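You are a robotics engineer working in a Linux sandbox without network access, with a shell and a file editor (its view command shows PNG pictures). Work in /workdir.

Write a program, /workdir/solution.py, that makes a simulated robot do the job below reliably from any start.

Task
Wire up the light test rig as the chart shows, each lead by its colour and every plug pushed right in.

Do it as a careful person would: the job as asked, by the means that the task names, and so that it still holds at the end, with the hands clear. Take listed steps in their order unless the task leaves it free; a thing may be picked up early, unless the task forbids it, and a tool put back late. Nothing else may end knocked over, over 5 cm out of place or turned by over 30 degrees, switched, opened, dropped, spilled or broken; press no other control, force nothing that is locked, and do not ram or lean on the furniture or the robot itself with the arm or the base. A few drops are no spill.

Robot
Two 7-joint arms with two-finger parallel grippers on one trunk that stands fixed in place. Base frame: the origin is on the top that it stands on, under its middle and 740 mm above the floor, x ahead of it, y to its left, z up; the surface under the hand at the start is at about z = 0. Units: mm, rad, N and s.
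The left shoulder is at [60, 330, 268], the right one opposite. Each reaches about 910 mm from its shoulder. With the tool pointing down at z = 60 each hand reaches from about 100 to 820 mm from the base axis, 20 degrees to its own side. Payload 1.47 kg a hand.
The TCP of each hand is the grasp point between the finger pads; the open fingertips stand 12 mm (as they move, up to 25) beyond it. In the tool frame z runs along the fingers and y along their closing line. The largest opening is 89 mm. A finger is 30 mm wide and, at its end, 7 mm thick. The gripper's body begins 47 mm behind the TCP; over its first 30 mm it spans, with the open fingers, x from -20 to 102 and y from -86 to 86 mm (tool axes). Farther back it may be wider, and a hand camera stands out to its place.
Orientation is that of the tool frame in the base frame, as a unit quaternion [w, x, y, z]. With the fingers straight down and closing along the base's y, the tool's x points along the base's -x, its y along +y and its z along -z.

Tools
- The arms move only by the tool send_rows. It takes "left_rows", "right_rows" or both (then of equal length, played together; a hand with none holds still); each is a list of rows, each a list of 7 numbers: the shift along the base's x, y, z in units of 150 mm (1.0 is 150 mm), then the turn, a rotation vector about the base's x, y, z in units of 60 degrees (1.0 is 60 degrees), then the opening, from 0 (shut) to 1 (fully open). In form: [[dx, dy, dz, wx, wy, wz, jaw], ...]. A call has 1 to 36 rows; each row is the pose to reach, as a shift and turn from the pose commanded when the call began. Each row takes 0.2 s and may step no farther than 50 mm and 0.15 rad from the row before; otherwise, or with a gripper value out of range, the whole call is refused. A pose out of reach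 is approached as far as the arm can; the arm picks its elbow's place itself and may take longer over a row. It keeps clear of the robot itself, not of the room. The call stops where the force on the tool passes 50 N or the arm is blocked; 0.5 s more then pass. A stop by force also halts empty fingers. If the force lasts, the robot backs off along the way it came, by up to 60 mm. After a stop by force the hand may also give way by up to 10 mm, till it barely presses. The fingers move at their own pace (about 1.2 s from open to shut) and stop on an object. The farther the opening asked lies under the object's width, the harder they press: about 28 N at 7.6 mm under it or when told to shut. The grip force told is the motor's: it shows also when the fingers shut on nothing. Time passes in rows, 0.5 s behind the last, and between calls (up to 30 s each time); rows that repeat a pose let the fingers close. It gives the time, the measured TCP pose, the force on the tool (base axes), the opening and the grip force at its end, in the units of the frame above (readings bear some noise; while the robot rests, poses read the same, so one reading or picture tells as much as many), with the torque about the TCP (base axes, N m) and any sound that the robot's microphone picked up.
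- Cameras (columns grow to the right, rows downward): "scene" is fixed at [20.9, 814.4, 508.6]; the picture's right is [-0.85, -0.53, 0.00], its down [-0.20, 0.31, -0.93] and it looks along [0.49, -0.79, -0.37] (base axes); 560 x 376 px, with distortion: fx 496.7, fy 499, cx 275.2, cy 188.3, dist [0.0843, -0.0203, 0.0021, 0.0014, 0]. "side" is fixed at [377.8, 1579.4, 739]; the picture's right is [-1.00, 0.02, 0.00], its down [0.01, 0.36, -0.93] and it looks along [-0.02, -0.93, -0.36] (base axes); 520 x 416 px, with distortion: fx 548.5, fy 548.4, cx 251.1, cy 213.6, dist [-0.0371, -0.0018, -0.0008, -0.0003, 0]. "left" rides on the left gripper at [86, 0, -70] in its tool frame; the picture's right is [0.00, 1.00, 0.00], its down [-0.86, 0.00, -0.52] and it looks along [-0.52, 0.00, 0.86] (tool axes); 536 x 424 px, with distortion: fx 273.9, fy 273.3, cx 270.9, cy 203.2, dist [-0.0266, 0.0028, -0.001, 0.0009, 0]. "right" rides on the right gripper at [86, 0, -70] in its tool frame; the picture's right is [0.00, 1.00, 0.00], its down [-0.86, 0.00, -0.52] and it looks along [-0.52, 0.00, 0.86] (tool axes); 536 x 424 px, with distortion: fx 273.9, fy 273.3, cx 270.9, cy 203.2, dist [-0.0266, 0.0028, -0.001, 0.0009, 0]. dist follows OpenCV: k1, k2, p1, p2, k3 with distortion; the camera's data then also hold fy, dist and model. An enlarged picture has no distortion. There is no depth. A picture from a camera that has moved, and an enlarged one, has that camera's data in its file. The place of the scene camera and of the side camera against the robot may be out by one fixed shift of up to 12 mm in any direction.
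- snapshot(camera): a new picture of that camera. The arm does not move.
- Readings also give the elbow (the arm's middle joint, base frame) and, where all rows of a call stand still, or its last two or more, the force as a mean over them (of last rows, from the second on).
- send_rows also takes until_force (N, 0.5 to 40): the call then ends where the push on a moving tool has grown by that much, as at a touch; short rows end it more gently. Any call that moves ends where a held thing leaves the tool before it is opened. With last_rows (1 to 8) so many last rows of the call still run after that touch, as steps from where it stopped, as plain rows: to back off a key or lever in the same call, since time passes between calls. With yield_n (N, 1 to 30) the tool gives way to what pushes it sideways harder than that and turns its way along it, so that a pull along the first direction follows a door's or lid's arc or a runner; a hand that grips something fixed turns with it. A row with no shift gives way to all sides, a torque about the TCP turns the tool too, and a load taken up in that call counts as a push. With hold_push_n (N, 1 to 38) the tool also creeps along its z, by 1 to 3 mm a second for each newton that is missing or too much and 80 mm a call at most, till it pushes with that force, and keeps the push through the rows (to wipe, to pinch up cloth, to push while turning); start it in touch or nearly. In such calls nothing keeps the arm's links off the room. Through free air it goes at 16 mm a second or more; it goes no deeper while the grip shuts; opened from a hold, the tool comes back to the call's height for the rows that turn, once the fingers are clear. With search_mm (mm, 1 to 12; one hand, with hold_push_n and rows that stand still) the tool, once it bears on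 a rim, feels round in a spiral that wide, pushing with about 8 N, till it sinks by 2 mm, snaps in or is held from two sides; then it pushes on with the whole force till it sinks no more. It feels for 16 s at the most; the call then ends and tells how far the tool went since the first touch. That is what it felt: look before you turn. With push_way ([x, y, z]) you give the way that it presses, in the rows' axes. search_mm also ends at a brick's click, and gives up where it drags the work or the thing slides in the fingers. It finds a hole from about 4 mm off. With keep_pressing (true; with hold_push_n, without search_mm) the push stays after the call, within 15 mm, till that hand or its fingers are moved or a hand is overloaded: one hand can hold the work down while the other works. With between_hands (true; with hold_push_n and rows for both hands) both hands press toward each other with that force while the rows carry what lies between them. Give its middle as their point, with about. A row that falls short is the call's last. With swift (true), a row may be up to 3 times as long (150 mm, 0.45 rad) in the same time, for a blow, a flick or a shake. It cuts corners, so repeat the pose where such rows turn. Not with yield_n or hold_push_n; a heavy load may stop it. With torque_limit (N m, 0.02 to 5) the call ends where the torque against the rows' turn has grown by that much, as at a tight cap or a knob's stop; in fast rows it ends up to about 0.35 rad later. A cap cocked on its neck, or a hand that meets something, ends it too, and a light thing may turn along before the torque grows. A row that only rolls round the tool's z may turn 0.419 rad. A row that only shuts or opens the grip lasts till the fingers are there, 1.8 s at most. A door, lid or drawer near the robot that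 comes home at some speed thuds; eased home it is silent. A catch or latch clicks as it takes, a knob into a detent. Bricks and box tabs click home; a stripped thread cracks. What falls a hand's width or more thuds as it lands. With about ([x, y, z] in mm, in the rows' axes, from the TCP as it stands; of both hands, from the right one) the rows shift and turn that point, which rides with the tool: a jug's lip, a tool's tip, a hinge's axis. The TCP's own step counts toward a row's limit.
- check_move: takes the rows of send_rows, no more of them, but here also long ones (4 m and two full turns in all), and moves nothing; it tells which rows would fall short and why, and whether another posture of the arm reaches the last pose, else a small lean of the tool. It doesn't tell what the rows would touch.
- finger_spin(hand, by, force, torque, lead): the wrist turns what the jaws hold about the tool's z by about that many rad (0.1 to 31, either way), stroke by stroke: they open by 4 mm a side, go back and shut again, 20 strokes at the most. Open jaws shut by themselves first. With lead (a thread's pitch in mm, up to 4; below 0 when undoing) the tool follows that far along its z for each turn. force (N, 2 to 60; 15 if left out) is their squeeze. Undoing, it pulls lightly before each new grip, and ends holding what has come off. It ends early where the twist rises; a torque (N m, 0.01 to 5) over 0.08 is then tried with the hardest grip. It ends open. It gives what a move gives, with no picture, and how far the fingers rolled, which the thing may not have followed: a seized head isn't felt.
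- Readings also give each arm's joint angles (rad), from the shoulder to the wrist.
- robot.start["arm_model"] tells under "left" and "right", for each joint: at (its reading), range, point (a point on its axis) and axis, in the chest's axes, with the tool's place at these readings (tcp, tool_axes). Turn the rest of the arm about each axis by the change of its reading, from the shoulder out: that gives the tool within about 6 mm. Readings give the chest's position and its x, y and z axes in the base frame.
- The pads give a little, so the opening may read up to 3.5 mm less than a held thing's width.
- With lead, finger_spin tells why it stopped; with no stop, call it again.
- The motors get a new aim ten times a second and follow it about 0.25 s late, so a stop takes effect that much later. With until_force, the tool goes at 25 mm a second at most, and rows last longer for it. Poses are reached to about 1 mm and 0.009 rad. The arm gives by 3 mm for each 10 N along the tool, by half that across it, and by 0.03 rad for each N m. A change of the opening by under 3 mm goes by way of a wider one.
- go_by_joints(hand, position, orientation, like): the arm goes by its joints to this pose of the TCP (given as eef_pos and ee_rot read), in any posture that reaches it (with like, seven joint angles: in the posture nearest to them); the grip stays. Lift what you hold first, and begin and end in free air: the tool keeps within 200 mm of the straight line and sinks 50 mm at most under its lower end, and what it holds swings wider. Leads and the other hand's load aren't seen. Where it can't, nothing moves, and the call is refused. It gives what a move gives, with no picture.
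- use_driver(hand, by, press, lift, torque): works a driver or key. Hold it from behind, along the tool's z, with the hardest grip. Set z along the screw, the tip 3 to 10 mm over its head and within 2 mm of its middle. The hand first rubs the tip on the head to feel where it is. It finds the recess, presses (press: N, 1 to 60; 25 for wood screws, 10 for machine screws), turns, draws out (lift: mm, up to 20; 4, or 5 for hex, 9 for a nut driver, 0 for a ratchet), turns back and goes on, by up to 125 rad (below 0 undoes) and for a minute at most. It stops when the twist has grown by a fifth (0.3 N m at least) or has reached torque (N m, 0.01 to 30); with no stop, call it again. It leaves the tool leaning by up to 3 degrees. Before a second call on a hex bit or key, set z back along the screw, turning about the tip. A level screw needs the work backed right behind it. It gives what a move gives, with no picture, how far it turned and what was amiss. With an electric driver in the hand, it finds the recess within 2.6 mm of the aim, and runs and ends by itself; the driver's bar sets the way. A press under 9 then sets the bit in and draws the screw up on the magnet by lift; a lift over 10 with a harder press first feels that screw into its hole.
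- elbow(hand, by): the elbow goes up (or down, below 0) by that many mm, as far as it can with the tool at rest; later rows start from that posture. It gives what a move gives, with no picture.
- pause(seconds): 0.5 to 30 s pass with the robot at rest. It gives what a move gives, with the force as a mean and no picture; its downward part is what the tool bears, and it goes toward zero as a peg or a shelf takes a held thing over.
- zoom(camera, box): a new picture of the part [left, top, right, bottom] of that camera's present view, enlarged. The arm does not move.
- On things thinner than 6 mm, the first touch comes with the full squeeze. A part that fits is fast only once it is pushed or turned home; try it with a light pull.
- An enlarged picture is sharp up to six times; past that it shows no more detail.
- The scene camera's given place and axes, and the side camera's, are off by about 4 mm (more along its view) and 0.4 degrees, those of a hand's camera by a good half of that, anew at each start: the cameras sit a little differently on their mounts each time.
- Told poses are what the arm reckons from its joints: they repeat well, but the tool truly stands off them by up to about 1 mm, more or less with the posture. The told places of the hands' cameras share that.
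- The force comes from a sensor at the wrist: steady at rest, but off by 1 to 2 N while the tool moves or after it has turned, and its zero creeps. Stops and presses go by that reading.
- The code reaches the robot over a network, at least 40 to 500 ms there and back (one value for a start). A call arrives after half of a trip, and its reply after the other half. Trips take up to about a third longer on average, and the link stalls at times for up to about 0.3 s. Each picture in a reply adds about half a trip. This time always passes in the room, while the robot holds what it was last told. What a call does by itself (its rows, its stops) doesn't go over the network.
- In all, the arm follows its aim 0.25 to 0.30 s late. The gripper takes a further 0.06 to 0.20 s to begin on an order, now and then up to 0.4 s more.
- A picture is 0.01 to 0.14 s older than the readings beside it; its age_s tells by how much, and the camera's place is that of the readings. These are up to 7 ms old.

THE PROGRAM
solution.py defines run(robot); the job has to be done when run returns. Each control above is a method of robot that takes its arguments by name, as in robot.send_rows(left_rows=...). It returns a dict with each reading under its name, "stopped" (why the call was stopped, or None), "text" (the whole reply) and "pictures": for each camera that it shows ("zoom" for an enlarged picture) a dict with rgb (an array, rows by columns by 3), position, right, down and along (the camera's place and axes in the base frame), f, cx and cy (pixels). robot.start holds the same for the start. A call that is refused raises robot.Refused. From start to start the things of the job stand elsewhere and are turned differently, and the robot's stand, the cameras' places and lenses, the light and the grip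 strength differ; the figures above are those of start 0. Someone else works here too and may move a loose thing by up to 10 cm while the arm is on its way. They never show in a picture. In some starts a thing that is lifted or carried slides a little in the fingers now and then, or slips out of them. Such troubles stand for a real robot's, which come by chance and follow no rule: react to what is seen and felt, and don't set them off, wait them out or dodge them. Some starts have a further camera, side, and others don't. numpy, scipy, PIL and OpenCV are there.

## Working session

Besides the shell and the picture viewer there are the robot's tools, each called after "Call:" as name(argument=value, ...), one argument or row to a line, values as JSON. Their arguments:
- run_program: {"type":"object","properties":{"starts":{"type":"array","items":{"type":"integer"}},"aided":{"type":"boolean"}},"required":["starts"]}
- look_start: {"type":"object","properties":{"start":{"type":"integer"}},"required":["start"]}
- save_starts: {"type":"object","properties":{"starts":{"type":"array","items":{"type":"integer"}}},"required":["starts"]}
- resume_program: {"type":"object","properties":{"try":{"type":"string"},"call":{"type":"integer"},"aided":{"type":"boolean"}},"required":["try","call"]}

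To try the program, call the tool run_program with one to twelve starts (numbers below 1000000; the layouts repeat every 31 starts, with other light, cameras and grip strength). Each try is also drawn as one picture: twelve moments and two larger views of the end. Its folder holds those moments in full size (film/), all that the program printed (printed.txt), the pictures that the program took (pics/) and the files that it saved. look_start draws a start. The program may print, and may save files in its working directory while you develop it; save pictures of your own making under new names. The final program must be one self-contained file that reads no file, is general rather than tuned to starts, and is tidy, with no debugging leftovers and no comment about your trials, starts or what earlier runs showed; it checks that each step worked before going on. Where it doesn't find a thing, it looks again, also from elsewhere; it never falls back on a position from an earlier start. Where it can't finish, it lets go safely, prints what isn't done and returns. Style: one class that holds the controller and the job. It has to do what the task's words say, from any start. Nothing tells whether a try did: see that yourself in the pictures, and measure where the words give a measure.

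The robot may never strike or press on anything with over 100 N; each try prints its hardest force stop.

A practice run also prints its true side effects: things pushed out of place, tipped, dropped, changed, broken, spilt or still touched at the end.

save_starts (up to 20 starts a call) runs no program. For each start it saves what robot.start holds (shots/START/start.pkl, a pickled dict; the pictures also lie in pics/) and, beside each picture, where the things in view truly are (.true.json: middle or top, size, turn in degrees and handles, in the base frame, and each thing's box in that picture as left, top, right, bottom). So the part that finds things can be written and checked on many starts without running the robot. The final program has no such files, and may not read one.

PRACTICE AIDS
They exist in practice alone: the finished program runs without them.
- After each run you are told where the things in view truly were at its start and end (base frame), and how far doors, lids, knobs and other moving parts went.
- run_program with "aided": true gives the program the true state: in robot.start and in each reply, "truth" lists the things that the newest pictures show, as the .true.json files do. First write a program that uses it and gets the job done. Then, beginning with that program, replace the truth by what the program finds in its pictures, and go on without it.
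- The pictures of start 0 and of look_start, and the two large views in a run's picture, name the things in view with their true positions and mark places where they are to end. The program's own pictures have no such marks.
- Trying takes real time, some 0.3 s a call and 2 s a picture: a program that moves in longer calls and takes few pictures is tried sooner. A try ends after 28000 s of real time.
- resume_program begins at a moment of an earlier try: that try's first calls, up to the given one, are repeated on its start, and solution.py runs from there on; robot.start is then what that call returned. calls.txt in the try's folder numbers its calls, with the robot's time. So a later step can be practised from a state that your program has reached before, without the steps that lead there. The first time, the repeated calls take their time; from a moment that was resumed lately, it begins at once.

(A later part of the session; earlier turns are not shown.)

```bash
cd /workdir && cat dev/p2.py dev/hooks.py dev/ed.py dev/load.py dev/build.sh
```

```text
    # ------------------------------------------------------------------ pictures

    @staticmethod
    def project(view, points):
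        x, y, z = np.moveaxis((points - view.position) @ view.axes, -1, 0)
        x, y = x / np.maximum(z, 1), y / np.maximum(z, 1)
        k1, k2, p1, p2, k3 = view.dist
        r2 = x * x + y * y
        gain = 1 + r2 * (k1 + r2 * (k2 + r2 * k3)) + 2 * p1 * y + 2 * p2 * x
        return np.stack([x * gain + p2 * r2, y * gain + p1 * r2], axis=-1) * view.focal + view.centre

    @staticmethod
    def sample(image, pixels):
        """The image's values at a grid of pixels; NaN outside it."""
        return cv2.remap(image, pixels.astype(np.float32), None, cv2.INTER_LINEAR, borderValue=(np.nan,) * 3)

    def view_of(self, hand, picture):
        """A hand camera's picture as log intensities, with the camera's corrected place."""
        dist = picture.get("dist")
        return Item(image=np.log(picture["rgb"].astype(np.float32) + 4),
                    position=picture["position"] + self.tool(hand)[1] @ self.lens_shift[hand],
                    axes=np.array([picture[name] for name in ("right", "down", "along")]).T,
                    focal=np.array([picture["f"], picture.get("fy") or picture["f"]]),
                    centre=np.array([picture["cx"], picture["cy"]]), dist=np.zeros(5) if dist is None else dist)

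    def snapshot(self, hand):
        return self.view_of(hand, self.robot.snapshot(camera=hand)["pictures"][hand])

    def look(self, hand, points, margin=0.0):
        """An enlarged picture of the points and what lies within margin of them."""
        camera, (tcp, axes) = self.cameras[hand], self.tool(hand)
        spokes = margin * np.vstack([camera.axes.T[:2], -camera.axes.T[:2]])
        pixels = self.project(camera, (((np.atleast_2d(points) - tcp) @ axes)[:, None] + spokes).reshape(-1, 3))
        size = np.array(camera.image.shape[1::-1])
        low, high = np.clip(pixels.min(axis=0), 0, size), np.clip(pixels.max(axis=0), 0, size)
        half = size * np.clip(np.max((high - low) / size), 1 / 6, 1) / 2
        middle = np.clip((low + high) / 2, half, size - half)
        reply = self.robot.zoom(camera=hand, box=np.rint(np.r_[middle - half, middle + half]).astype(int).tolist())
        return self.view_of(hand, reply["pictures"]["zoom"])

    def trace(self, view, lines):
        """The middle and the normal of each piece of these polylines, in a picture."""
        begins = self.project(view, np.vstack([line[:-1] for line in lines]))
        run = self.project(view, np.vstack([line[1:] for line in lines])) - begins
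        return begins + run / 2, run[:, ::-1] * [1, -1] / (np.linalg.norm(run, axis=1, keepdims=True) + 1e-9)

    def fit(self, view, image, model, spread, knee):
        """Vary a model's parameters about zero until the lines that it draws lie on edges in the image.
        Gives them and the share of the lines that was found; an edge whose slope is knee counts half."""
        trials = np.random.default_rng(0).normal(size=(500, len(spread)))
        trials[0] = 0
        results = []
        for best in trials[:14]:
            for scale in 0.6 * 0.45 ** np.arange(5):
                pixels, normals = self.trace(view, model(best * spread))
                slopes = np.array([((self.trace(view, model((best + step) * spread))[0] - pixels) * normals).sum(1)
                                   for step in scale * np.eye(len(spread))])
                sway = np.linalg.norm(slopes, axis=0).max()
                offsets = np.arange(-int(3 * sway) - 6, int(3 * sway) + 7)
                profiles = np.atleast_3d(self.sample(image, pixels[:, None] + offsets[:, None] * normals[:, None]))
                edges = np.linalg.norm(ndimage.gaussian_filter1d(profiles, 1.2, axis=1, order=1), axis=2)
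                edges = ndimage.gaussian_filter1d(np.nan_to_num(edges / (edges + knee)), 0.6 + sway / 10)
                places = np.stack(np.broadcast_arrays(trials @ slopes - offsets[0], np.arange(len(pixels))), -1)
                tried = best + scale * trials
                scores = np.nan_to_num(self.sample(edges, places)).mean(axis=1) * np.exp(-0.01 * (tried ** 2).sum(1))
                best = tried[scores.argmax()]
            results.append((best * spread, scores.max()))
        return max(results, key=lambda result: result[1])

    @staticmethod
    def shading(view):
        """A picture's intensities on a scale that keeps the grain of its dark parts small."""
        return np.log(cv2.GaussianBlur(np.exp(view.image), (0, 0), 0.8) + 15)

    @staticmethod
    def circles(image, radii):
        """How well edges follow circles of these radii (pixels) about each pixel, up to 1."""
        smooth = ndimage.gaussian_filter(image, (1.0, 1.0, 0))
        edges = np.nan_to_num(((np.gradient(smooth, axis=1) + 1j * np.gradient(smooth, axis=0)) ** 2).sum(axis=2))
        span = np.arange(-int(max(radii)) - 3, int(max(radii)) + 4)
        offset = span + 1j * span[:, None]
        weight = sum(np.exp(-(abs(offset) - radius) ** 2 / 2) for radius in radii)
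        kernel = weight / weight.sum() * np.exp(-2j * np.angle(offset))
        return signal.fftconvolve(edges / (abs(edges) + 0.03 ** 2), kernel, mode="same").real

    @staticmethod
    def peaks(score, size, least):
        """The row and column of each local maximum over least, the best first."""
        found = np.argwhere((score == ndimage.maximum_filter(score, size)) & (score > least))
        return [tuple(place) for place in found[np.argsort(-score[tuple(found.T)])]]

    @staticmethod
    def arc(centre, first, second, radius, begin=0.0, end=360.0):
        angles = np.radians(np.linspace(begin, end, int(abs(end - begin) / 10) + 1))[:, None]
        return centre + radius * (np.cos(angles) * first + np.sin(angles) * second)

    def calibrate(self, hand):
        """Find how far the camera sits from its told place, from where it shows the open fingertips."""
        lines = [np.linspace(begin, end, 9) * [1, side, 1] for side in (1, -1) for begin, end in FINGERTIP_EDGES]
        for tilt in (-40, -30, 20, 45):
            self.go(hand, np.r_[PARK[hand][:4], tilt, 0])
            camera, (tcp, axes) = self.snapshot(hand), self.tool(hand)
            camera.position, camera.axes = (camera.position - tcp) @ axes, axes.T @ camera.axes
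            brightness = camera.image.max(axis=2)
            pads = self.sample(brightness, self.project(camera, np.array([[[0, 45, -8], [0, -45, -8]]]))).max()
            shift, found = self.fit(camera, np.clip(brightness - pads, 0, 0.9),
                                    lambda shift: [line - shift for line in lines], [2.0, 2.0, 2.0], 0.05)
            self.cameras[hand] = camera
            self.note("lens", hand, shift, found)
            if found > 0.55:
                self.lens_shift[hand] = shift
                camera.position += shift
                break
        self.go(hand, PARK[hand])



import json as _json, time as _time, sys as _sys
np.set_printoptions(precision=2, suppress=True, linewidth=200)
def _fmt(x):
    if isinstance(x, (tuple, list)): return '(' + ' '.join(_fmt(v) for v in x) + ')'
    if isinstance(x, np.ndarray): return '[' + ' '.join(f'{v:.1f}' if abs(v) > 0.2 else f'{v:.2f}' for v in x.ravel()) + ']'
    if isinstance(x, (float, np.floating)): return f'{x:.2f}'
    return str(x)
class Spy:
    def __init__(s, robot):
        s._r = robot; s.start = robot.start; s.Refused = robot.Refused; s.n = 0; s.job = None
        s.log = open('log.txt', 'w'); s.meta = open('meta.jsonl', 'w'); s.t0 = _time.time(); s.truth = None
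    def say(s, *a): print(*a, file=s.log, flush=True)
    def __getattr__(s, name):
        def call(**kw):
            names = []; f = _sys._getframe(1)
            while f and f.f_code.co_name != 'work':
                if f.f_code.co_name not in ('send', 'move', 'follow', 'step', 'look', 'nudge', 'go', 'plug_in', '<genexpr>'): names.append(f.f_code.co_name)
                f = f.f_back
            who = '<'.join(names[:3])
            r = getattr(s._r, name)(**kw); s.n += 1
            if name in ('zoom', 'snapshot'):
                p = list(r['pictures'].values())[0]; cam = kw['camera']
                cv2.imwrite(f'v{s.n:03d}.png', p['rgb'][..., ::-1]); s.pic = s.n
                m = {k: (v.tolist() if isinstance(v, np.ndarray) else v) for k, v in p.items() if k != 'rgb'}
                m.update(n=s.n, cam=cam, who=who, truth=r.get('truth'), lens=s.job.lens_shift[cam].tolist(), state={k: v for k, v in s.job.state.items() if k.startswith(('left_', 'right_'))})
                print(_json.dumps(m), file=s.meta, flush=True)
                near = [(t['name'], t['centre'], t['yaw'], t['tilt']) for t in r.get('truth') or [] if t['name'].endswith(' plug') and np.linalg.norm(np.array(t['centre'][:2]) - s.job.pose(cam)[:2]) < 32]
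                s.say(f'#{s.n} {name} {cam} {who}', near or '')
            elif 'clock' in r:
                h = kw.get('hand') or ('left' if 'left_rows' in kw else 'right')
                ax = Rotation.from_quat(np.roll(r[h + '_ee_rot'], -1)).as_matrix()
                extra = [l[:150] for l in r['text'].split('chest axes')[1].split('\n')[1:]]
                s.say(f"#{s.n} t={r['clock']:.1f} ({_time.time()-s.t0:.0f}) {h} {who} n={len(kw.get(h+'_rows', []))} {_fmt(WiringJob.pose_of(np.array(r[h+'_eef_pos']), ax))} F{_fmt(np.array(r[h+'_force']))} w{r[h+'_gripper_width']} g{r[h+'_grasp_force']} {extra or ''}")
            else: s.say(f'#{s.n}', name, r['text'], [k for k in r])
            return r
        return call
class DevJob(WiringJob):
    def note(self, *what): self.robot.say('   *', *[_fmt(w) for w in what])
    def fit(self, view, image, model, spread, knee):
        best, found = super().fit(view, image, model, spread, knee)
        im = np.clip(np.exp(view.image) - 4, 0, 255); im = (255 * (im / 255) ** 0.75).astype(np.uint8)[..., ::-1].copy()
        for line in model(best):
            for p in self.project(view, line): cv2.circle(im, tuple(int(x) for x in np.rint(p * 16)), 18, (255, 0, 255), -1, cv2.LINE_AA, 4)
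        cv2.putText(im, f'{_fmt(best)} {found:.2f}', (5, 410), 0, 0.7, (0, 255, 255), 2)
        cv2.imwrite(f'f{self.robot.pic:03d}_{_sys._getframe(1).f_code.co_name}.jpg', im)
        return best, found
    def look(self, hand, points, margin=0.0):
        view = super().look(hand, points, margin)
        import pickle
        f = _sys._getframe(1)
        keep = {k: v for k, v in self.__dict__.items() if k not in ('robot', 'cameras', 'state')}
        pickle.dump((keep, {k: v for k, v in f.f_locals.items() if k in ('hand', 'hold', 'socket', 'plug', 'pose', 'corner', 'size')}), open(f's{self.robot.pic:03d}.pkl', 'wb'))
        return view
    def step(self):
        if _time.time() - self.robot.t0 > LIMIT: self.note('TIME LIMIT'); return True
        return super().step()
LIMIT = 1500
def run(robot):
    spy = Spy(robot); spy.job = DevJob(spy); spy.job.work()
def rep(part, old, new, n=1):
    f=f'/workdir/dev/{part}.py'; s=open(f).read()
    assert s.count(old)==n, (part, s.count(old), old)
    open(f,'w').write(s.replace(old,new))
def method(part, name, new):
    import re
    f=f'/workdir/dev/{part}.py'; s=open(f).read()
    m=re.search(r'(    @staticmethod\n)?    def '+name+r'\(.*?\n(?=\n    def |\n    @|\n    # ---|\n?\Z)', s, re.S)
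    assert m, name
    open(f,'w').write(s[:m.start()]+new.lstrip('\n')+s[m.end()+(0 if new else 1):])
import sys, json, pickle, numpy as np, cv2
sys.path[:0]=['/workdir/tmp']
from mont import mont
import os
src=''.join(open(f'/workdir/dev/{p}.py').read() for p in ('p1','p2','p3','p4') if os.path.exists(f'/workdir/dev/{p}.py'))
open('/workdir/tmp/_all.py','w').write(src)
exec(compile(src,'/workdir/tmp/_all.py','exec'))
def start(s): return pickle.load(open(f'/workdir/shots/{s}/start.pkl','rb'))
def job(s): return WiringJob(Item(start=start(s)))
def metas(run):
    out={}
    for l in open(f'/workdir/runs/{run}/meta.jsonl'):
        m=json.loads(l)
        for k in ('position','right','down','along'): m[k]=np.array(m[k])
        m['file']=f"/workdir/runs/{run}/v{m['n']:03d}.png"
        out[m['n']]=m
    return out
def view(j,m):
    m=dict(m); m['rgb']=cv2.imread(m['file'])[...,::-1].copy(); j.state=m['state']
    if 'lens' in m: j.lens_shift[m['cam']]=np.array(m['lens'])
    return j.view_of(m['cam'],m)
def rgb(im): return np.clip(np.exp(np.nan_to_num(im))-4,0,255).astype(np.uint8)
def draw(v,lines,scale=1,col=(255,0,255),im=None,gamma=1):
    if im is None:
        im=cv2.resize(rgb(v.image),None,fx=scale,fy=scale,interpolation=cv2.INTER_CUBIC)
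        im=(255*(im/255)**gamma).astype(np.uint8)
    for l in lines:
        for p in (WiringJob.project(v,l)+.5)*scale-.5: cv2.circle(im,tuple(int(x) for x in np.rint(p*16)),16,col,-1,cv2.LINE_AA,4)
    return im
np.set_printoptions(precision=2,suppress=True,linewidth=170)
cd /workdir && cat dev/p1.py dev/p2.py dev/p3.py dev/p4.py dev/hooks.py > solution.py && python3 -c "import solution"
```

```bash
cd /workdir && cat dev/p3.py
```

```text
    @staticmethod
    def grid(origin, down, rows, across, columns):
        return origin + rows[:, None, None] * down + columns[:, None] * across

    def flatten(self, view, grid):
        return self.sample(view.image, self.project(view, grid))

    @staticmethod
    def tint_gap(image, tint):
        return np.linalg.norm(image[..., [0, 2]] - image[..., 1:2] - np.float32(tint), axis=-1)

    def balanced(self, image):
        """The image scaled so that the bench has its usual tint and a green level of zero."""
        bench = image[self.tint_gap(image, TINTS["bench"]) < 0.25]
        if len(bench) < 100:
            raise self.Setback("the bench is not in view")
        return image - np.median(bench, axis=0) + np.float32([TINTS["bench"][0], 0, TINTS["bench"][1]])

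    def likeness(self, image):
        """For each colour, how much each pixel of a balanced map of the bench (1 mm a pixel) has it, 0 to 1."""
        def vote(tint):
            return np.exp(-self.tint_gap(image, tint).astype(float) ** 2 / 0.06)

        votes = {name: vote(tint) + vote(THIN_TINTS.get(name, tint)) for name, tint in TINTS.items()}
        total = sum(votes.values())
        shares = {name: np.nan_to_num(votes[name] / total).astype(np.float32) for name in COLOURS}
        level = ndimage.gaussian_filter(np.nan_to_num(image.max(axis=2)), 0.7)
        neutral = shares.pop("black") * np.clip(1 - 4 * level, 0, 1)
        dark = np.clip(3 * (ndimage.grey_closing(np.minimum(level, 0.1), 25) - level) - 0.7, 0, 1)
        coloured = sum(shares.values())
        shares["black"] = np.maximum(neutral * (1 - ndimage.maximum_filter(coloured, 9)), dark * (1 - coloured))
        return shares

    # ------------------------------------------------------------------ finding the rig

    def find_face(self):
        """The line along which the bench ends at the instruments' fronts."""
        ground = self.grid(np.zeros(3), AHEAD, np.arange(200.0, 620, 2), LEFT, np.arange(-460.0, 460, 2))
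        ends = []
        for hand in HANDS:
            bench = ~(self.tint_gap(self.balanced(self.flatten(self.snapshot(hand), ground)), TINTS["bench"]) > 0.16)
            bench = ndimage.grey_closing(bench, (15, 1))
            ends.append(ground[1:][bench[:-1] & ~bench[1:]])
        ends, yaws, ranges = np.vstack(ends), np.arange(-15, 15.1, 0.25), np.arange(250.0, 600.0)
        votes = [np.histogram(ends @ self.heading(yaw), ranges)[0] for yaw in yaws]
        row, column = self.peaks(ndimage.gaussian_filter(np.array(votes, float), (1, 2)), 3, -1)[0]
        inward = self.heading(yaws[row])
        self.face = Item(point=ranges[column] * inward, inward=inward, along=np.cross(UP, inward), yaw=yaws[row])
        self.note("face", self.face.point, self.face.yaw)

    def facing(self, distance, along, height, tilt):
        """A pose that looks at the rig from a distance in front of it."""
        point = self.face.point - distance * self.face.inward + along * self.face.along + height * UP
        return np.r_[point, self.face.yaw, tilt, 0]

    def find_rings(self, view):
        """The centre and the clearness of each socket's ring in a picture of the instruments' fronts."""
        panel = self.grid(self.face.point, UP, SOCKET_HEIGHT + np.arange(-24, 24, 0.5),
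                          self.face.along, view.position @ self.face.along + np.arange(-330, 330, 0.5))
        score = self.circles(self.flatten(view, panel), 2 * np.array(RING_RADII))
        rays = [(panel[place] - view.position, score[place]) for place in self.peaks(score, 81, 0.45)]
        return [Item(point=view.position + ray * (SOCKET_HEIGHT - view.position[2]) / ray[2], score=clearness)
                for ray, clearness in rays]

    @staticmethod
    def distinct(finds, spacing):
        """The best of each group of finds that lie close together."""
        kept = []
        for find in sorted(finds, key=lambda find: -find.score):
            if all(np.linalg.norm(find.point - other.point) > spacing for other in kept):
                kept.append(find)
        return kept

    def find_sockets(self):
        """The sockets, from left to right."""
        rings = []
        for along in (160, -190, 60, -90, 220, -240):
            hand = HANDS[along < 0]
            self.go(hand, self.facing(100, along, 230, 12))
            rings = self.distinct(rings + self.find_rings(self.snapshot(hand)), 30)
            self.go(hand, PARK[hand])
            if len(rings) >= SOCKETS:
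                self.sockets = sorted(rings[:SOCKETS], key=lambda ring: -ring.point @ self.face.along)
                self.face.point += np.median([self.depth(ring.point) for ring in self.sockets]) * self.face.inward
                self.note("sockets", *[(ring.point, ring.score) for ring in self.sockets])
                return
        raise self.Setback("not all sockets were found")

    def read_dots(self, view, middle):
        """The colour of each of the chart's dots, from left to right; None for a socket that stays free."""
        slope = np.cos(np.radians(CHART_LEAN)) * UP + np.sin(np.radians(CHART_LEAN)) * self.face.inward
        image = self.flatten(view, self.grid(middle, slope, np.arange(-45, 45), -self.face.along, np.arange(-220, 220)))
        dots = self.peaks(self.circles(image, [DOT_RADIUS]), 21, 0.5)
        dots = sorted([dot for dot in dots if abs(dot[0] - dots[0][0]) < 8], key=lambda dot: dot[1])
        ink = ndimage.uniform_filter(np.nan_to_num(image - np.nanmedian(image, axis=(0, 1))), (5, 5, 1))
        return [min(COLOURS, key=lambda name: self.tint_gap(ink[dot], TINTS[name])) if ink[dot].min() < -0.4 else None
                for dot in dots]

    def read_chart(self):
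        """Give each socket the colour of the lead that the chart draws to it."""
        along = self.sockets[0].point @ self.face.along - DOTS_FROM_FIRST_SOCKET
        middle = self.facing(-DOTS_DEPTH, along, DOTS_HEIGHT, 0)[:3]
        for aside, height in ((0, 400), (60, 430), (30, 370)):
            self.go("left", self.facing(min(120, self.face.point[0] - 300), min(along, 160) - aside, height, 45))
            colours = self.read_dots(self.look("left", middle + np.outer([-210, 210], self.face.along)), middle)
            self.note("chart", colours)
            if len(colours) == SOCKETS and all(colours.count(colour) == 2 for colour in COLOURS):
                self.go("left", PARK["left"])
                self.wiring = [Item(point=socket.point, number=number + 1, colour=colour, seated=False)
                               for number, (socket, colour) in enumerate(zip(self.sockets, colours)) if colour]
                return
        raise self.Setback("the chart could not be read")

    # ------------------------------------------------------------------ finding the leads

    def on_open_bench(self, points):
        """Whether points lie on the part of the bench that the leads may use."""
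        along = (points - self.sockets[0].point) @ self.face.along
        beyond = (self.sockets[-1].point - points) @ self.face.along
        return ((self.depth(points) < -3) & (along < TRAY_BEYOND_FIRST_SOCKET) & (beyond < WALL_BEYOND_LAST_SOCKET - 10)
                & (np.hypot(points[..., 0] - 10, points[..., 1]) > 85)
                & (np.hypot(points[..., 0] - 55, abs(points[..., 1]) - 330) > 75))

    def match_plug(self, own, dark, place):
        """The score, place (row, column) and yaw of the plug that best explains the colour around a place."""
        def mean(image, lengths, widths):
            spots = centres[:, None, None] + turns[:, None] * np.add.outer(lengths, 1j * np.array(widths)).ravel()
            values = self.sample(image, np.stack([spots.imag, spots.real], -1).reshape(len(centres), -1, 2))
            return np.nan_to_num(values).reshape(spots.shape).mean(axis=2)

        shifts, turns = np.arange(-7.5, 8, 1.5), np.exp(1j * np.radians(np.arange(0, 360, 5)))
        centres = np.add.outer(place[0] + shifts, 1j * (place[1] + shifts)).ravel()
        length = np.linspace(-12, 12, 7)
        barrel = (np.min([mean(own, length, (width,)) for width in (-4.5, 0, 4.5)], axis=0)
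                  - 0.25 * mean(own, (-18, 18), (-6.5, 6.5)) - 0.5 * mean(own, length, (-10, 10)))
        tail = (mean(dark, (-17, -19, -21), (-2, 0, 2)) - mean(dark, (17, 19, 21), (-2, 0, 2))
                + mean(own, (-28, -31, -34), (-1.5, 0, 1.5)) - mean(own, (28, 31, 34), (-1.5, 0, 1.5)))
        scores = barrel + 0.2 * tail
        centre, turn = np.unravel_index(scores.argmax(), scores.shape)
        return scores.max(), np.array([centres[centre].real, centres[centre].imag]), np.angle(turns[turn], deg=True)

    def find_leads(self, view, corner, size):
        """The loose plugs on a patch of the bench, and for each colour the points that its lead covers."""
        ground = self.grid(np.r_[corner[:2], BARREL_RADIUS], AHEAD, np.arange(size[0]), LEFT, np.arange(size[1]))
        shares, usable = self.likeness(self.balanced(self.flatten(view, ground))), self.on_open_bench(ground)
        plugs = []
        for colour in COLOURS:
            for place in self.peaks(ndimage.gaussian_filter(shares[colour], 4) * usable, 9, 0.5)[:25]:
                score, spot, yaw = self.match_plug(shares[colour], shares["black"], place)
                point = ground[0, 0] + np.r_[spot, 0]
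                raised = point + (view.position - point) * (SOCKET_HEIGHT - point[2]) / (view.position[2] - point[2])
                seated = [socket for socket in self.wiring if socket.seated
                          and np.linalg.norm(raised + BARREL_HALF * self.face.inward - socket.point) < 14]
                if score > 0.55 and self.depth(point) < -6 and not seated:
                    plugs.append(Item(colour=colour, point=point, yaw=yaw, score=score))
        covered = {colour: ground[::2, ::2][((shares[colour] > 0.5) & usable)[::2, ::2]] for colour in COLOURS}
        return Item(plugs=self.distinct(plugs, 12), covered=covered)

    def survey_bench(self):
        """What the parked hands see of the leads, each on its own side."""
        halves = []
        for hand, side in zip(HANDS, (1, -1)):
            self.park(hand)
            corner = np.array([50.0, min(-50 * side, 560 * side), 0])
            size = np.array([self.face.point[0] - 30, 610, 0])
            view = self.look(hand, corner + size * [[0, 0, 0], [0, 1, 0], [1, 0, 0], [1, 1, 0]])
            halves.append(self.find_leads(view, corner, size))
        covered = {colour: np.vstack([half.covered[colour][side * half.covered[colour][:, 1] > 0]
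                                      for half, side in zip(halves, (1, -1))]) for colour in COLOURS}
        plugs = self.distinct(halves[0].plugs + halves[1].plugs, 12)
        self.note("bench", *[(plug.colour, plug.point[:2], plug.yaw, plug.score) for plug in plugs])
        return Item(plugs=plugs, covered=covered)

    # ------------------------------------------------------------------ close looks

    def outline(self, view, centre, axis):
        """The outline that a plug's barrel shows to a camera."""
        sight = view.position - centre
        side = np.cross(axis, sight) / np.linalg.norm(np.cross(axis, sight))
        top = np.cross(side, axis) * np.copysign(1, -sight @ axis)
        front, rear = (self.arc(centre + end * (BARREL_HALF - 0.8) * axis, end * top, side, BARREL_RADIUS, -90, 90)
                       for end in (1, -1))
        return [front, rear, np.linspace(front[0], rear[0], 15), np.linspace(front[-1], rear[-1], 15)]

    def rims(self, centre, axis, side):
        """The upper part of each rim of a plug, as seen from behind."""
        top = np.cross(axis, side)
        return [self.arc(centre + along * axis, top, side, radius, -60, 60)
                for along, radius in ((13.3, BARREL_RADIUS), (13.3, BARREL_RADIUS), (-13, BARREL_RADIUS), (-14, 5.8), (-14, 4.2))]

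    def refine_plug(self, view, plug):
        """A lying plug's place and yaw from its outline."""
        def model(change):
            return self.outline(view, plug.point + change[:3], self.heading(plug.yaw + change[3]))

        tints = cv2.GaussianBlur(view.image[..., [0, 2]] - view.image[..., 1:2], (0, 0), 1.0)
        knee = 0.12 * np.linalg.norm(np.subtract(TINTS[plug.colour], TINTS["bench"]))
        change, found = self.fit(view, tints, model, [1.5, 1.5, 1.0, 4.0], knee)
        self.note("refine", plug.colour, plug.point, plug.yaw, plug.score, change, found)
        change[:3] += (view.position - plug.point) * -change[2] / (view.position[2] - plug.point[2])
        return Item(colour=plug.colour, point=plug.point + change[:3], yaw=plug.yaw + change[3], score=plug.score)

    def see_hold(self, hand, hold):
        """How the plug now lies in the fingers, given how it lay before."""
        point, axes = self.pose(hand)[:3], self.tool(hand)[1]
        centre = point + axes @ hold.offset
        view = self.look(hand, centre, 22)
        sight = (centre - view.position) / np.linalg.norm(centre - view.position)
        ways = np.array([np.cross(sight, axes[:, 1]), axes[:, 1], sight])

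        def model(change):
            return self.rims(centre + change[:3] @ ways, axes @ self.pin_way(hold.tilt + change[3]), axes[:, 1])

        change, found = self.fit(view, self.shading(view), model, [2.0, 0.6, 1.0, 5.0], 0.04)
        self.note("hold", hold.offset, change, found)
        return Item(offset=(centre + change[:3] @ ways - point) @ axes, tilt=hold.tilt + change[3], found=found)

    def see_socket(self, hand, socket):
        """A socket's centre as this hand's camera has it from close by."""
        view = self.look(hand, socket.point, 20)
        sight = (socket.point - view.position) / np.linalg.norm(socket.point - view.position)
        ways = np.array([self.face.along, UP, sight])

        def model(change):
            return [self.arc(socket.point + change @ ways, UP, self.face.along, radius) for radius in RING_RADII]

        change, found = self.fit(view, self.shading(view), model, [2.5, 2.5, 1.5], 0.04)
        self.note("socket", socket.number, socket.point, socket.point + change @ ways, found)
        return socket.point + change @ ways, found

    def see_gap(self, hand, socket):
        """The gap between a socket and the barrel of the plug in it; None if it holds no plug."""
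        inward, along = self.face.inward, self.face.along
        view = self.look(hand, socket.point - 16 * inward, 26)

        def plug(ring, change):
            axis = inward + change[1] * UP + change[2] * along
            return self.outline(view, ring - (BARREL_HALF + change[0]) * axis, axis)

        def model(change):
            ring = socket.point + change[:3]
            return [self.arc(ring, UP, along, RING_RADII[1], -110, 110)] * 2 + plug(ring, change[3:])

        change, found = self.fit(view, self.shading(view), model, [1.0, 1.0, 1.0, 2.0, 0.03, 0.03], 0.04)
        self.note("gap", socket.number, change, found)
        return change[3] if found > 0.35 else None
```

```bash
cd /workdir && cat dev/p4.py
```

```text
    # ------------------------------------------------------------------ planning

    @staticmethod
    def pin_way(tilt):
        """Where the pin of a plug that was pinched with this tilt points, in the tool frame."""
        return np.array([-np.cos(np.radians(tilt)), 0.0, np.sin(np.radians(tilt))])

    def holding(self, hold, centre, yaw, roll):
        """The pose that puts the middle of the held barrel at centre, level."""
        pose = np.r_[centre, yaw, hold.tilt, roll]
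        return self.shifted(pose, -self.frame(pose)[1] @ hold.offset)

    def pinch(self, plug, roll):
        """The pose and the hold for pinching a lying plug as deeply as the bench lets the fingertips go."""
        tilt, lean = max(TILT - abs(roll) / 2, 0), np.radians(abs(roll))
        lowest = (TIP_BEYOND_GRIP + 0.2 * tilt) * np.cos(lean) + (PINCH_OPEN / 2 + 6.5) * np.sin(lean)
        shallower = (lowest + 0.8 - BARREL_RADIUS) / np.cos(lean)
        hold = Item(offset=BARREL_BEYOND_GRIP * self.pin_way(tilt) + [0, 0, shallower], tilt=tilt)
        return Item(pose=self.holding(hold, plug.point, plug.yaw, roll), hold=hold)

    def crowding(self, bench, pose, inner, outer):
        """How much of any lead (mm2) lies where the fingertips come down and close."""
        points = np.vstack(list(bench.covered.values())) - pose[:3]
        along, across = abs(points @ self.heading(pose[3])), abs(points @ self.heading(pose[3] + 90))
        return 4 * np.count_nonzero((along < 17) & (across > inner) & (across < outer))

    def lies_free(self, bench, plug):
        return self.crowding(bench, self.pinch(plug, 0).pose, 12, PINCH_OPEN / 2 + 8) < 20

    def tether(self, colour, *ends):
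        """A test that a pose takes a lead no farther from its plugged-in end than the given places do."""
        anchors = [socket.point for socket in self.wiring if socket.colour == colour and socket.seated]
        return lambda pose: all(np.linalg.norm(pose[:3] - anchor) < max(280, 20 + max(np.linalg.norm(end - anchor) for end in ends))
                                for anchor in anchors)

    def before_socket(self, hold, socket, standoff, roll):
        """The pose that holds the plug's pin a standoff in front of a socket."""
        centre = socket.point - (BARREL_HALF + PIN_LENGTH[socket.colour] + standoff) * self.face.inward
        return self.holding(hold, centre, self.face.yaw, roll)

    def route_to_socket(self, hand, hold, socket, after=None):
        """A way to lift a pinched plug and bring it to where the camera sees its socket past the fingers."""
        start = self.pose(hand) if after is None else after.end
        for roll, side in itertools.product((0, -12, 12, -24, 24), (1, -1)):
            near, home = (self.before_socket(hold, socket, standoff, roll) for standoff in (6, -PIN_LENGTH[socket.colour]))
            above = self.shifted(near, 32 * UP - 8 * self.face.inward)
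            aside = self.shifted(above, 36 * side * np.copysign(1, (start[:3] - socket.point) @ self.face.along) * self.face.along)
            path = self.fits(home, PINCH_OPEN) and self.route(hand, [aside], 14, after, [self.drawn_back(start, 55)],
                                                              self.tether(socket.colour, start[:3], socket.point))
            if path and self.route(hand, [above, near, home], PINCH_OPEN, path, direct=True):
                path.cost += abs(roll) / 2
                return path
        return None

    def plan_plugging(self, plug, socket):
        """The cheapest way for either hand to pinch a plug and bring it to a socket, or None."""
        plans = []
        for hand in HANDS:
            for roll in ROLLS:
                pinch = self.pinch(plug, roll)
                fetch = self.route(hand, [self.drawn_back(pinch.pose, HOVER), pinch.pose], PINCH_OPEN)
                if fetch:
                    carry = self.route_to_socket(hand, pinch.hold, socket, fetch)
                    if carry:
                        plans.append(Item(hand=hand, plug=plug, socket=socket, pinch=pinch,
                                          cost=fetch.cost / 3 + carry.cost + 2 * abs(roll)))
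                    break
        return min(plans, key=lambda plan: plan.cost, default=None)

    def setbacks_at(self, plug):
        return sum(colour == plug.colour and np.linalg.norm(point - plug.point) < 20 for colour, point in self.attempts)

    def choose(self, bench):
        """The next plug and socket to join, if a lead has all its loose plugs within reach, and the plugs that are not."""
        leads, blocked = [], []
        for colour in COLOURS:
            sockets = [socket for socket in self.wiring if socket.colour == colour and not socket.seated]
            plugs = [plug for plug in bench.plugs if plug.colour == colour][:len(sockets)]
            if plugs:
                leads.append((sorted(plugs, key=lambda plug: -self.depth(plug.point)), sockets))
        for plugs, sockets in sorted(leads, key=lambda lead: (len(lead[1]), -len(lead[0]), -self.depth(lead[0][0].point))):
            plans = [[self.plan_plugging(plug, socket) for socket in sockets]
                     if self.lies_free(bench, plug) and self.setbacks_at(plug) < 2 else [] for plug in plugs]
            blocked += [plug for plug, own in zip(plugs, plans) if not any(own)]
            if all(any(own) for own in plans):
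                costs = np.array([[plan.cost if plan else 1000 for plan in own] for own in plans])
                drags = np.array([np.linalg.norm(socket.point - plugs[-1].point) for socket in sockets])
                return plans[0][np.argmin(1.1 * costs[0] + costs[-1][::-1] + 0.3 * np.maximum(drags - 200, 0))], blocked
        return None, blocked

    # ------------------------------------------------------------------ plugging in

    def park(self, hand):
        """Take an empty hand up to where it overlooks the bench."""
        if np.linalg.norm(self.pose(hand)[:3] - PARK[hand][:3]) < 10:
            return
        pose = self.pose(hand)
        lead_in = [self.drawn_back(pose, 50)] if pose[2] < 70 else []
        self.follow(hand, self.route(hand, [PARK[hand]], self.opening[hand], lead_in=lead_in))
        self.raise_elbow(hand)
        if self.opening[hand] != FULL_OPEN:
            self.set_opening(hand, FULL_OPEN)

    def lower_onto(self, hand, pose):
        """Bring the open fingers down to a pose, gently at the end. Gives how far above it they were stopped."""
        self.follow(hand, self.route(hand, [self.drawn_back(pose, 18)], self.opening[hand], direct=True))
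        self.nudge(hand, pose, pace=4, until_force=5)
        return self.pose(hand)[2] - pose[2]

    def shut(self, hand):
        self.set_opening(hand, 0.0)
        return self.state[hand + "_gripper_width"]

    def hover(self, hand, pose, plug):
        """Hover over a pose and look again at the plug there, which may have been moved meanwhile."""
        self.go(hand, self.drawn_back(pose, HOVER))
        view = self.look(hand, [plug.point, pose[:3]], 42)
        corner = np.minimum(plug.point, pose[:3]) - 60
        patch = self.find_leads(view, corner, np.maximum(plug.point, pose[:3]) + 60 - corner)
        self.note("hover", *[(p.colour, p.point[:2], p.yaw, p.score) for p in patch.plugs])
        for seen in patch.plugs:
            if seen.colour == plug.colour and np.linalg.norm(seen.point - plug.point) < 14 and abs(self.wrap(seen.yaw - plug.yaw)) < 25:
                return self.refine_plug(view, seen), patch
        raise self.Setback(f"the {plug.colour} plug is not where it was seen")

    def pick(self, plan):
        """Pinch the plan's plug. Gives the hold."""
        hand = plan.hand
        self.opening[hand] = PINCH_OPEN
        plug, patch = self.hover(hand, plan.pinch.pose, plan.plug)
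        pinches = [self.pinch(plug, roll) for roll in sorted(ROLLS, key=lambda roll: abs(roll - plan.pinch.pose[5]))]
        pinch = next((pinch for pinch in pinches if self.fits(pinch.pose, PINCH_OPEN)), None)
        if pinch is None or not self.lies_free(patch, plug):
            self.attempts.append((plug.colour, plug.point))
            raise self.Setback(f"no room for the fingers beside the {plug.colour} plug")
        if self.lower_onto(hand, pinch.pose) > 3:
            raise self.Setback(f"the fingers met something beside the {plug.colour} plug")
        if abs(pinch.pose[5]) > 6:
            self.set_opening(hand, 17.0)
            self.nudge(hand, self.drawn_back(pinch.pose, -3.5), pace=1, until_force=4)
        if not 12 < self.shut(hand) < 15.2:
            raise self.Setback(f"the fingers did not close on the {plug.colour} plug alone")
        offset = (plug.point - self.pose(hand)[:3]) @ self.tool(hand)[1]
        return Item(offset=offset * [1, 0, 1], tilt=self.pose(hand)[4])

    def settle(self, hand, pose):
        """Go to a nearby pose and take out what the arm falls short of it."""
        aim = pose
        for _ in range(3):
            stop = self.nudge(hand, aim, pace=12)
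            if stop:
                raise self.Setback(stop)
            error = pose[:3] - self.pose(hand)[:3]
            if np.linalg.norm(np.cross(error, self.face.inward)) < 0.5:
                return
            aim = self.shifted(aim, 0.9 * error)

    def check_hold(self, hand, hold):
        """The hold as it is now, or None if the plug has slid too far to be pushed in."""
        if self.state[hand + "_gripper_width"] < 10:
            raise self.Setback("the plug slipped out of the fingers")
        hold = self.see_hold(hand, hold)
        proud = hold.offset @ self.pin_way(hold.tilt)
        return hold if hold.found > 0.3 and 3.5 < proud < 13 and -6 < hold.tilt < 18 else None

    def push(self, hand, **options):
        """Press toward the rig. Gives whether a plug was heard to snap in and stay."""
        self.send(hand, [self.pose_of(*self.aim[hand])] * 4, hold_push_n=PUSH_FORCE, push_way=self.face.inward.tolist(), **options)
        heard = self.state["text"].partition("heard:")[2].partition("\n")[0]
        return heard.rfind("snap") > heard.rfind("pop")

    def insert(self, hand, hold, socket):
        """Line the held plug up with its socket and push it in. Gives whether its pin went into the hole."""
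        roll = self.pose(hand)[5]
        for shift in (np.zeros(3), 20 * UP - 20 * self.face.inward):
            if shift.any():
                self.nudge(hand, self.shifted(self.pose(hand), shift))
            point, found = self.see_socket(hand, socket)
            if found > 0.35:
                socket.point = point
                break
        for _ in range(3):
            hold = self.check_hold(hand, hold)
            if hold is None or not self.fits(self.before_socket(hold, socket, -PIN_LENGTH[socket.colour], roll), 14):
                return False
            near = self.before_socket(hold, socket, 3, roll)
            if self.pose(hand)[2] > near[2] + 15:
                self.nudge(hand, self.shifted(near, 15 * UP - 5 * self.face.inward))
            self.settle(hand, near)
            snapped = self.push(hand, search_mm=4)
            gone = (self.pose(hand)[:3] - near[:3]) @ self.face.inward - 3
            self.note("pushed", snapped, gone, self.pose(hand) - near)
            if snapped or gone > 7:
                return True
            self.nudge(hand, self.shifted(near, -6 * self.face.inward), pace=6)
        return False

    def secure(self, hand, socket, roll):
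        """With the open fingers over a socket, see that its plug sits flush, and press it home if not."""
        hold = Item(offset=(BARREL_BEYOND_GRIP + 1) * self.pin_way(TILT) - [0, 0, 3], tilt=TILT)
        for _ in range(4):
            self.nudge(hand, self.over_socket(socket, roll))
            gap = self.see_gap(hand, socket)
            socket.seated = gap is not None and gap < 1.0
            if gap is None or socket.seated:
                return
            pose = self.before_socket(hold, socket, gap - PIN_LENGTH[socket.colour], roll)
            if self.lower_onto(hand, pose) < 3 and self.shut(hand) > 10:
                self.push(hand, search_mm=1)
            self.set_opening(hand, PINCH_OPEN)
            self.nudge(hand, self.drawn_back(self.pose(hand), 20))

    def over_socket(self, socket, roll):
        """The pose from which the camera sees a plugged-in plug clear of the fingers."""
        return self.drawn_back(np.r_[socket.point - 28 * self.face.inward, self.face.yaw, TILT, roll], 40)

    def plug_in(self, plan, bench):
        hand, socket = plan.hand, plan.socket
        self.note("plan", hand, plan.plug.colour, plan.plug.point, plan.pinch.pose, socket.number, plan.cost)
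        self.attempts.append((plan.plug.colour, plan.plug.point))
        hold = self.pick(plan)
        self.follow(hand, self.route_to_socket(hand, hold, socket))
        roll = self.pose(hand)[5]
        if not self.insert(hand, hold, socket):
            self.lay_down(hand, bench, plan.plug, BARREL_BEYOND_GRIP, 0)
            return
        self.set_opening(hand, PINCH_OPEN)
        self.secure(hand, socket, roll)

    # ------------------------------------------------------------------ laying a plug in the clear

    def handles(self, bench, plug):
        """Places to pinch a lead's cable, nearest to the plug first: the pose and the length of lead to the plug."""
        cable = bench.covered[plug.colour]
        for other in bench.plugs:
            cable = cable[np.linalg.norm(cable - other.point, axis=1) > 20]
        cable = np.vstack([plug.point - 25 * self.heading(plug.yaw), cable])
        tree = cKDTree(cable)
        lengths = 25 + dijkstra(tree.sparse_distance_matrix(tree, 16).tocsr(), indices=0)
        for length in np.arange(48, 330, 8):
            piece = cable[abs(lengths - length) < 10]
            if len(piece) < 8:
                continue
            _, extents, ways = np.linalg.svd(piece - piece.mean(axis=0))
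            way = ways[0] * np.copysign(1, ways[0] @ (plug.point - piece[0]))
            for turn in (0, 180):
                pose = np.r_[piece.mean(axis=0)[:2], TIP_BEYOND_GRIP - 1, np.degrees(np.arctan2(way[1], way[0])) + turn, 0, 0]
                if extents[0] < 9 * len(piece) ** 0.5 and self.crowding(bench, pose, 10, 17) < 30:
                    yield pose, length

    def route_to_clearing(self, hand, bench, plug, length, bearing, after=None):
        """A way to lift a lead, held a length from its plug, and lay it so that the plug trails onto a free spot.
        The bearing is the plug's direction from the hand, relative to the hand's yaw."""
        start = self.pose(hand) if after is None else after.end
        spots = self.grid(self.face.point, -self.face.inward, np.arange(95, 300, 20), self.face.along, np.arange(-460, 400, 20)).reshape(-1, 3)
        spots = spots[self.on_open_bench(spots + 70 * self.face.along) & self.on_open_bench(spots - 70 * self.face.along) & (spots[:, 0] > 170)]
        room = np.minimum(cKDTree(np.vstack(list(bench.covered.values()))).query(spots)[0], 55)
        others = np.array([other.point for other in bench.plugs if other.colour != plug.colour or length < 100 and other is not plug]).reshape(-1, 3)
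        options = []
        for (spot, free), yaw in itertools.product(zip(spots, room), self.face.yaw + np.arange(-90, 91, 30)):
            laid = spot - np.outer(np.linspace(0, length + 60, 12), self.heading(yaw))
            covers = np.linalg.norm(laid[:, None] - others, axis=2).min(initial=45)
            options.append((np.linalg.norm(spot - plug.point) + 0.6 * abs(self.wrap(yaw - bearing - start[3])) - 8 * (free + covers), spot, yaw))
        for _, spot, yaw in sorted(options, key=lambda option: option[0])[:60]:
            end = np.r_[spot - length * self.heading(yaw) + 12 * UP, yaw - bearing, start[4], 0]
            top = np.r_[spot - min(length, 30) * self.heading(yaw) + (length + 35) * UP, end[3:]]
            path = self.on_open_bench(end[:3]) and self.route(hand, [top, end], 14, after, [self.drawn_back(start, 40)], self.tether(plug.colour, start[:3]))
            if path:
                return path
        return None

    def lay_down(self, hand, bench, plug, length, bearing):
        self.follow(hand, self.route_to_clearing(hand, bench, plug, length, bearing), pace=25)
        self.set_opening(hand, PINCH_OPEN)

    def clear(self, bench, plug):
        """Move a plug into the clear by its cable. Gives whether there was a way to."""
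        skip = self.setbacks_at(plug) // 3
        for (pose, length), hand in itertools.product(list(self.handles(bench, plug))[4 * skip:], HANDS[::1 if plug.point[1] > 0 else -1]):
            toward = plug.point - pose[:3]
            bearing = np.degrees(np.arctan2(toward[1], toward[0])) - pose[3]
            fetch = self.route(hand, [self.drawn_back(pose, HOVER), pose], 20)
            if fetch and self.route_to_clearing(hand, bench, plug, length, bearing, fetch):
                self.note("clear", hand, plug.colour, plug.point, pose, length)
                self.attempts.append((plug.colour, plug.point))
                self.pinch_cable(hand, plug.colour, pose)
                self.lay_down(hand, bench, plug, length, bearing)
                return True
        return False

    def pinch_cable(self, hand, colour, pose):
        self.opening[hand] = 20.0
        self.go(hand, self.drawn_back(pose, HOVER))
        cable = self.find_leads(self.look(hand, pose[:3], 40), pose[:3] - 40, (80, 80)).covered[colour] - pose[:3]
        across = self.heading(pose[3] + 90)
        offsets = (cable @ across)[(abs(cable @ self.heading(pose[3])) < 14) & (abs(cable @ across) < 11)]
        if len(offsets) < 8:
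            raise self.Setback(f"the {colour} lead is not where it was seen")
        if self.lower_onto(hand, self.shifted(pose, offsets.mean() * across)) > 4 or not 1 < self.shut(hand) < 9:
            raise self.Setback(f"the fingers did not close on the {colour} lead")

    # ------------------------------------------------------------------ the job

    def inspect(self, sockets):
        """Look closely at these sockets again and note which hold their plug right in."""
        for socket in sockets:
            hands = HANDS[::1 if socket.point[1] > 0 else -1]
            for hand, roll in itertools.product(hands, (0, -12, 12, -24, 24)):
                self.park(HANDS[1 - HANDS.index(hand)])
                path = self.route(hand, [self.over_socket(socket, roll)], PINCH_OPEN)
                if path:
                    self.opening[hand] = PINCH_OPEN
                    self.follow(hand, path)
                    self.secure(hand, socket, roll)
                    break

    def let_go(self):
        """Set down whatever a hand still holds and take both hands clear."""
        for hand in sorted(HANDS, key=lambda hand: self.pose(hand)[2]):
            if self.opening[hand] == 0:
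                pose = self.pose(hand)
                if self.state[hand + "_gripper_width"] > 1 and pose[2] > 50:
                    self.nudge(hand, self.shifted(pose, (15 - pose[2]) * UP - 25 * self.face.inward), until_force=6)
                self.set_opening(hand, PINCH_OPEN)
            self.park(hand)

    def step(self):
        """Do the next thing that the job needs. Gives whether it is finished."""
        if not self.wiring:
            for hand in HANDS:
                if hand not in self.cameras:
                    self.raise_elbow(hand)
                    self.calibrate(hand)
            self.find_face()
            self.find_sockets()
            self.read_chart()
        if all(socket.seated for socket in self.wiring):
            self.inspect(self.wiring)
            return all(socket.seated for socket in self.wiring)
        bench = self.survey_bench()
        plan, blocked = self.choose(bench)
        if plan:
            self.plug_in(plan, bench)
        elif not any(self.clear(bench, plug) for plug in blocked):
            self.note("stuck", blocked)
            return True
        return False

    def work(self):
        for _ in range(40):
            try:
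                self.let_go()
                if self.step():
                    break
            except (self.Setback, self.robot.Refused) as setback:
                print(f"Trying again: {setback}.")
                self.note("SETBACK", setback)
        self.let_go()
        for socket in self.wiring:
            if not socket.seated:
                print(f"Not done: the {socket.colour} plug is not in socket {socket.number} from the left.")

    def note(self, *what):
        pass
```

```bash
cd /workdir; ls runs; ls runs/010_start1 | head -150; cat tmp/t6.py; cat tmp/mont.py
```

```text
002_start0
003_start0
004_start0
005_start0
006_start0
007_start0
008_start14
008_start5
008_start6
008_start8
010_start0
010_start1
010_start5
010_start8
calls.txt
f004_calibrate.jpg
f007_calibrate.jpg
f023_refine_plug.jpg
f030_see_socket.jpg
f031_see_hold.jpg
f037_see_gap.jpg
f044_refine_plug.jpg
f049_see_socket.jpg
f050_see_hold.jpg
f056_see_gap.jpg
f062_refine_plug.jpg
f067_see_socket.jpg
f068_see_hold.jpg
f075_see_gap.jpg
f083_see_gap.jpg
f089_refine_plug.jpg
f095_refine_plug.jpg
f100_see_socket.jpg
f101_see_hold.jpg
f107_see_gap.jpg
f114_refine_plug.jpg
f119_see_socket.jpg
f120_see_hold.jpg
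f126_see_gap.jpg
film
film.png
log.txt
meta.jsonl
pics
printed.txt
s018.pkl
s020.pkl
s021.pkl
s023.pkl
s030.pkl
s031.pkl
s037.pkl
s041.pkl
s042.pkl
s044.pkl
s049.pkl
s050.pkl
s056.pkl
s059.pkl
s060.pkl
s062.pkl
s067.pkl
s068.pkl
s075.pkl
s083.pkl
s086.pkl
s087.pkl
s089.pkl
s092.pkl
s093.pkl
s095.pkl
s100.pkl
s101.pkl
s107.pkl
s111.pkl
s112.pkl
s114.pkl
s119.pkl
s120.pkl
s126.pkl
s129.pkl
s130.pkl
s132.pkl
solution.py
v004.png
v007.png
v009.png
v010.png
v012.png
v015.png
v018.png
v020.png
v021.png
v023.png
v030.png
v031.png
v037.png
v041.png
v042.png
v044.png
v049.png
v050.png
v056.png
v059.png
v060.png
v062.png
v067.png
v068.png
v075.png
v083.png
v086.png
v087.png
v089.png
v092.png
v093.png
v095.png
v100.png
v101.png
v107.png
v111.png
v112.png
v114.png
v119.png
v120.png
v126.png
v129.png
v130.png
v132.png
exec(open('/workdir/dev/load.py').read())
j=job(0)
print(j.arms['left'].limits)
for h in HANDS:
    tcp,ax,P,A=j.forward(h,np.zeros(7)); print(h,'zero',tcp,ax,P,A,sep='\n')
for run,N in (('010_start0',9),('010_start8',9),('010_start5',20),('010_start1',200)):
    print(run)
    for m in metas(run).values():
        if m['n']>N or 'hold' in m['who'] or 'see_socket' in m['who']: continue
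        j.state=m['state']
        for h in (HANDS if m['n']<5 else [m['cam']]):
            P=j.forward(h,j.joints(h))[2]
            print(m['n'],h,m['who'][:14],j.pose(h).round(),j.joints(h),'elbow',P[3].round(),'wrist',P[5].round())
for s in range(16):
    j=job(s); print(s,[(j.joints(h),j.state[h+'_elbow']) for h in HANDS])
import sys, numpy as np
from PIL import Image, ImageDraw
def mont(files,cols,out,scale=1):
    ims=[Image.open(f).convert('RGB') if isinstance(f,str) else Image.fromarray(f) for f in files]
    ims=[i.resize((int(i.width*scale),int(i.height*scale)),Image.LANCZOS) for i in ims]
    w=max(i.width for i in ims);h=max(i.height for i in ims)
    rows=(len(ims)+cols-1)//cols
    M=Image.new('RGB',(w*cols,h*rows))
    for k,i in enumerate(ims):
        M.paste(i,((k%cols)*w,(k//cols)*h))
        if isinstance(files[k],str): ImageDraw.Draw(M).text(((k%cols)*w+3,(k//cols)*h+3),files[k][-32:],fill=(255,0,255))
    M.save(out)
if __name__=='__main__':
    mont(sys.argv[4:],int(sys.argv[2]),sys.argv[1],float(sys.argv[3]))
```

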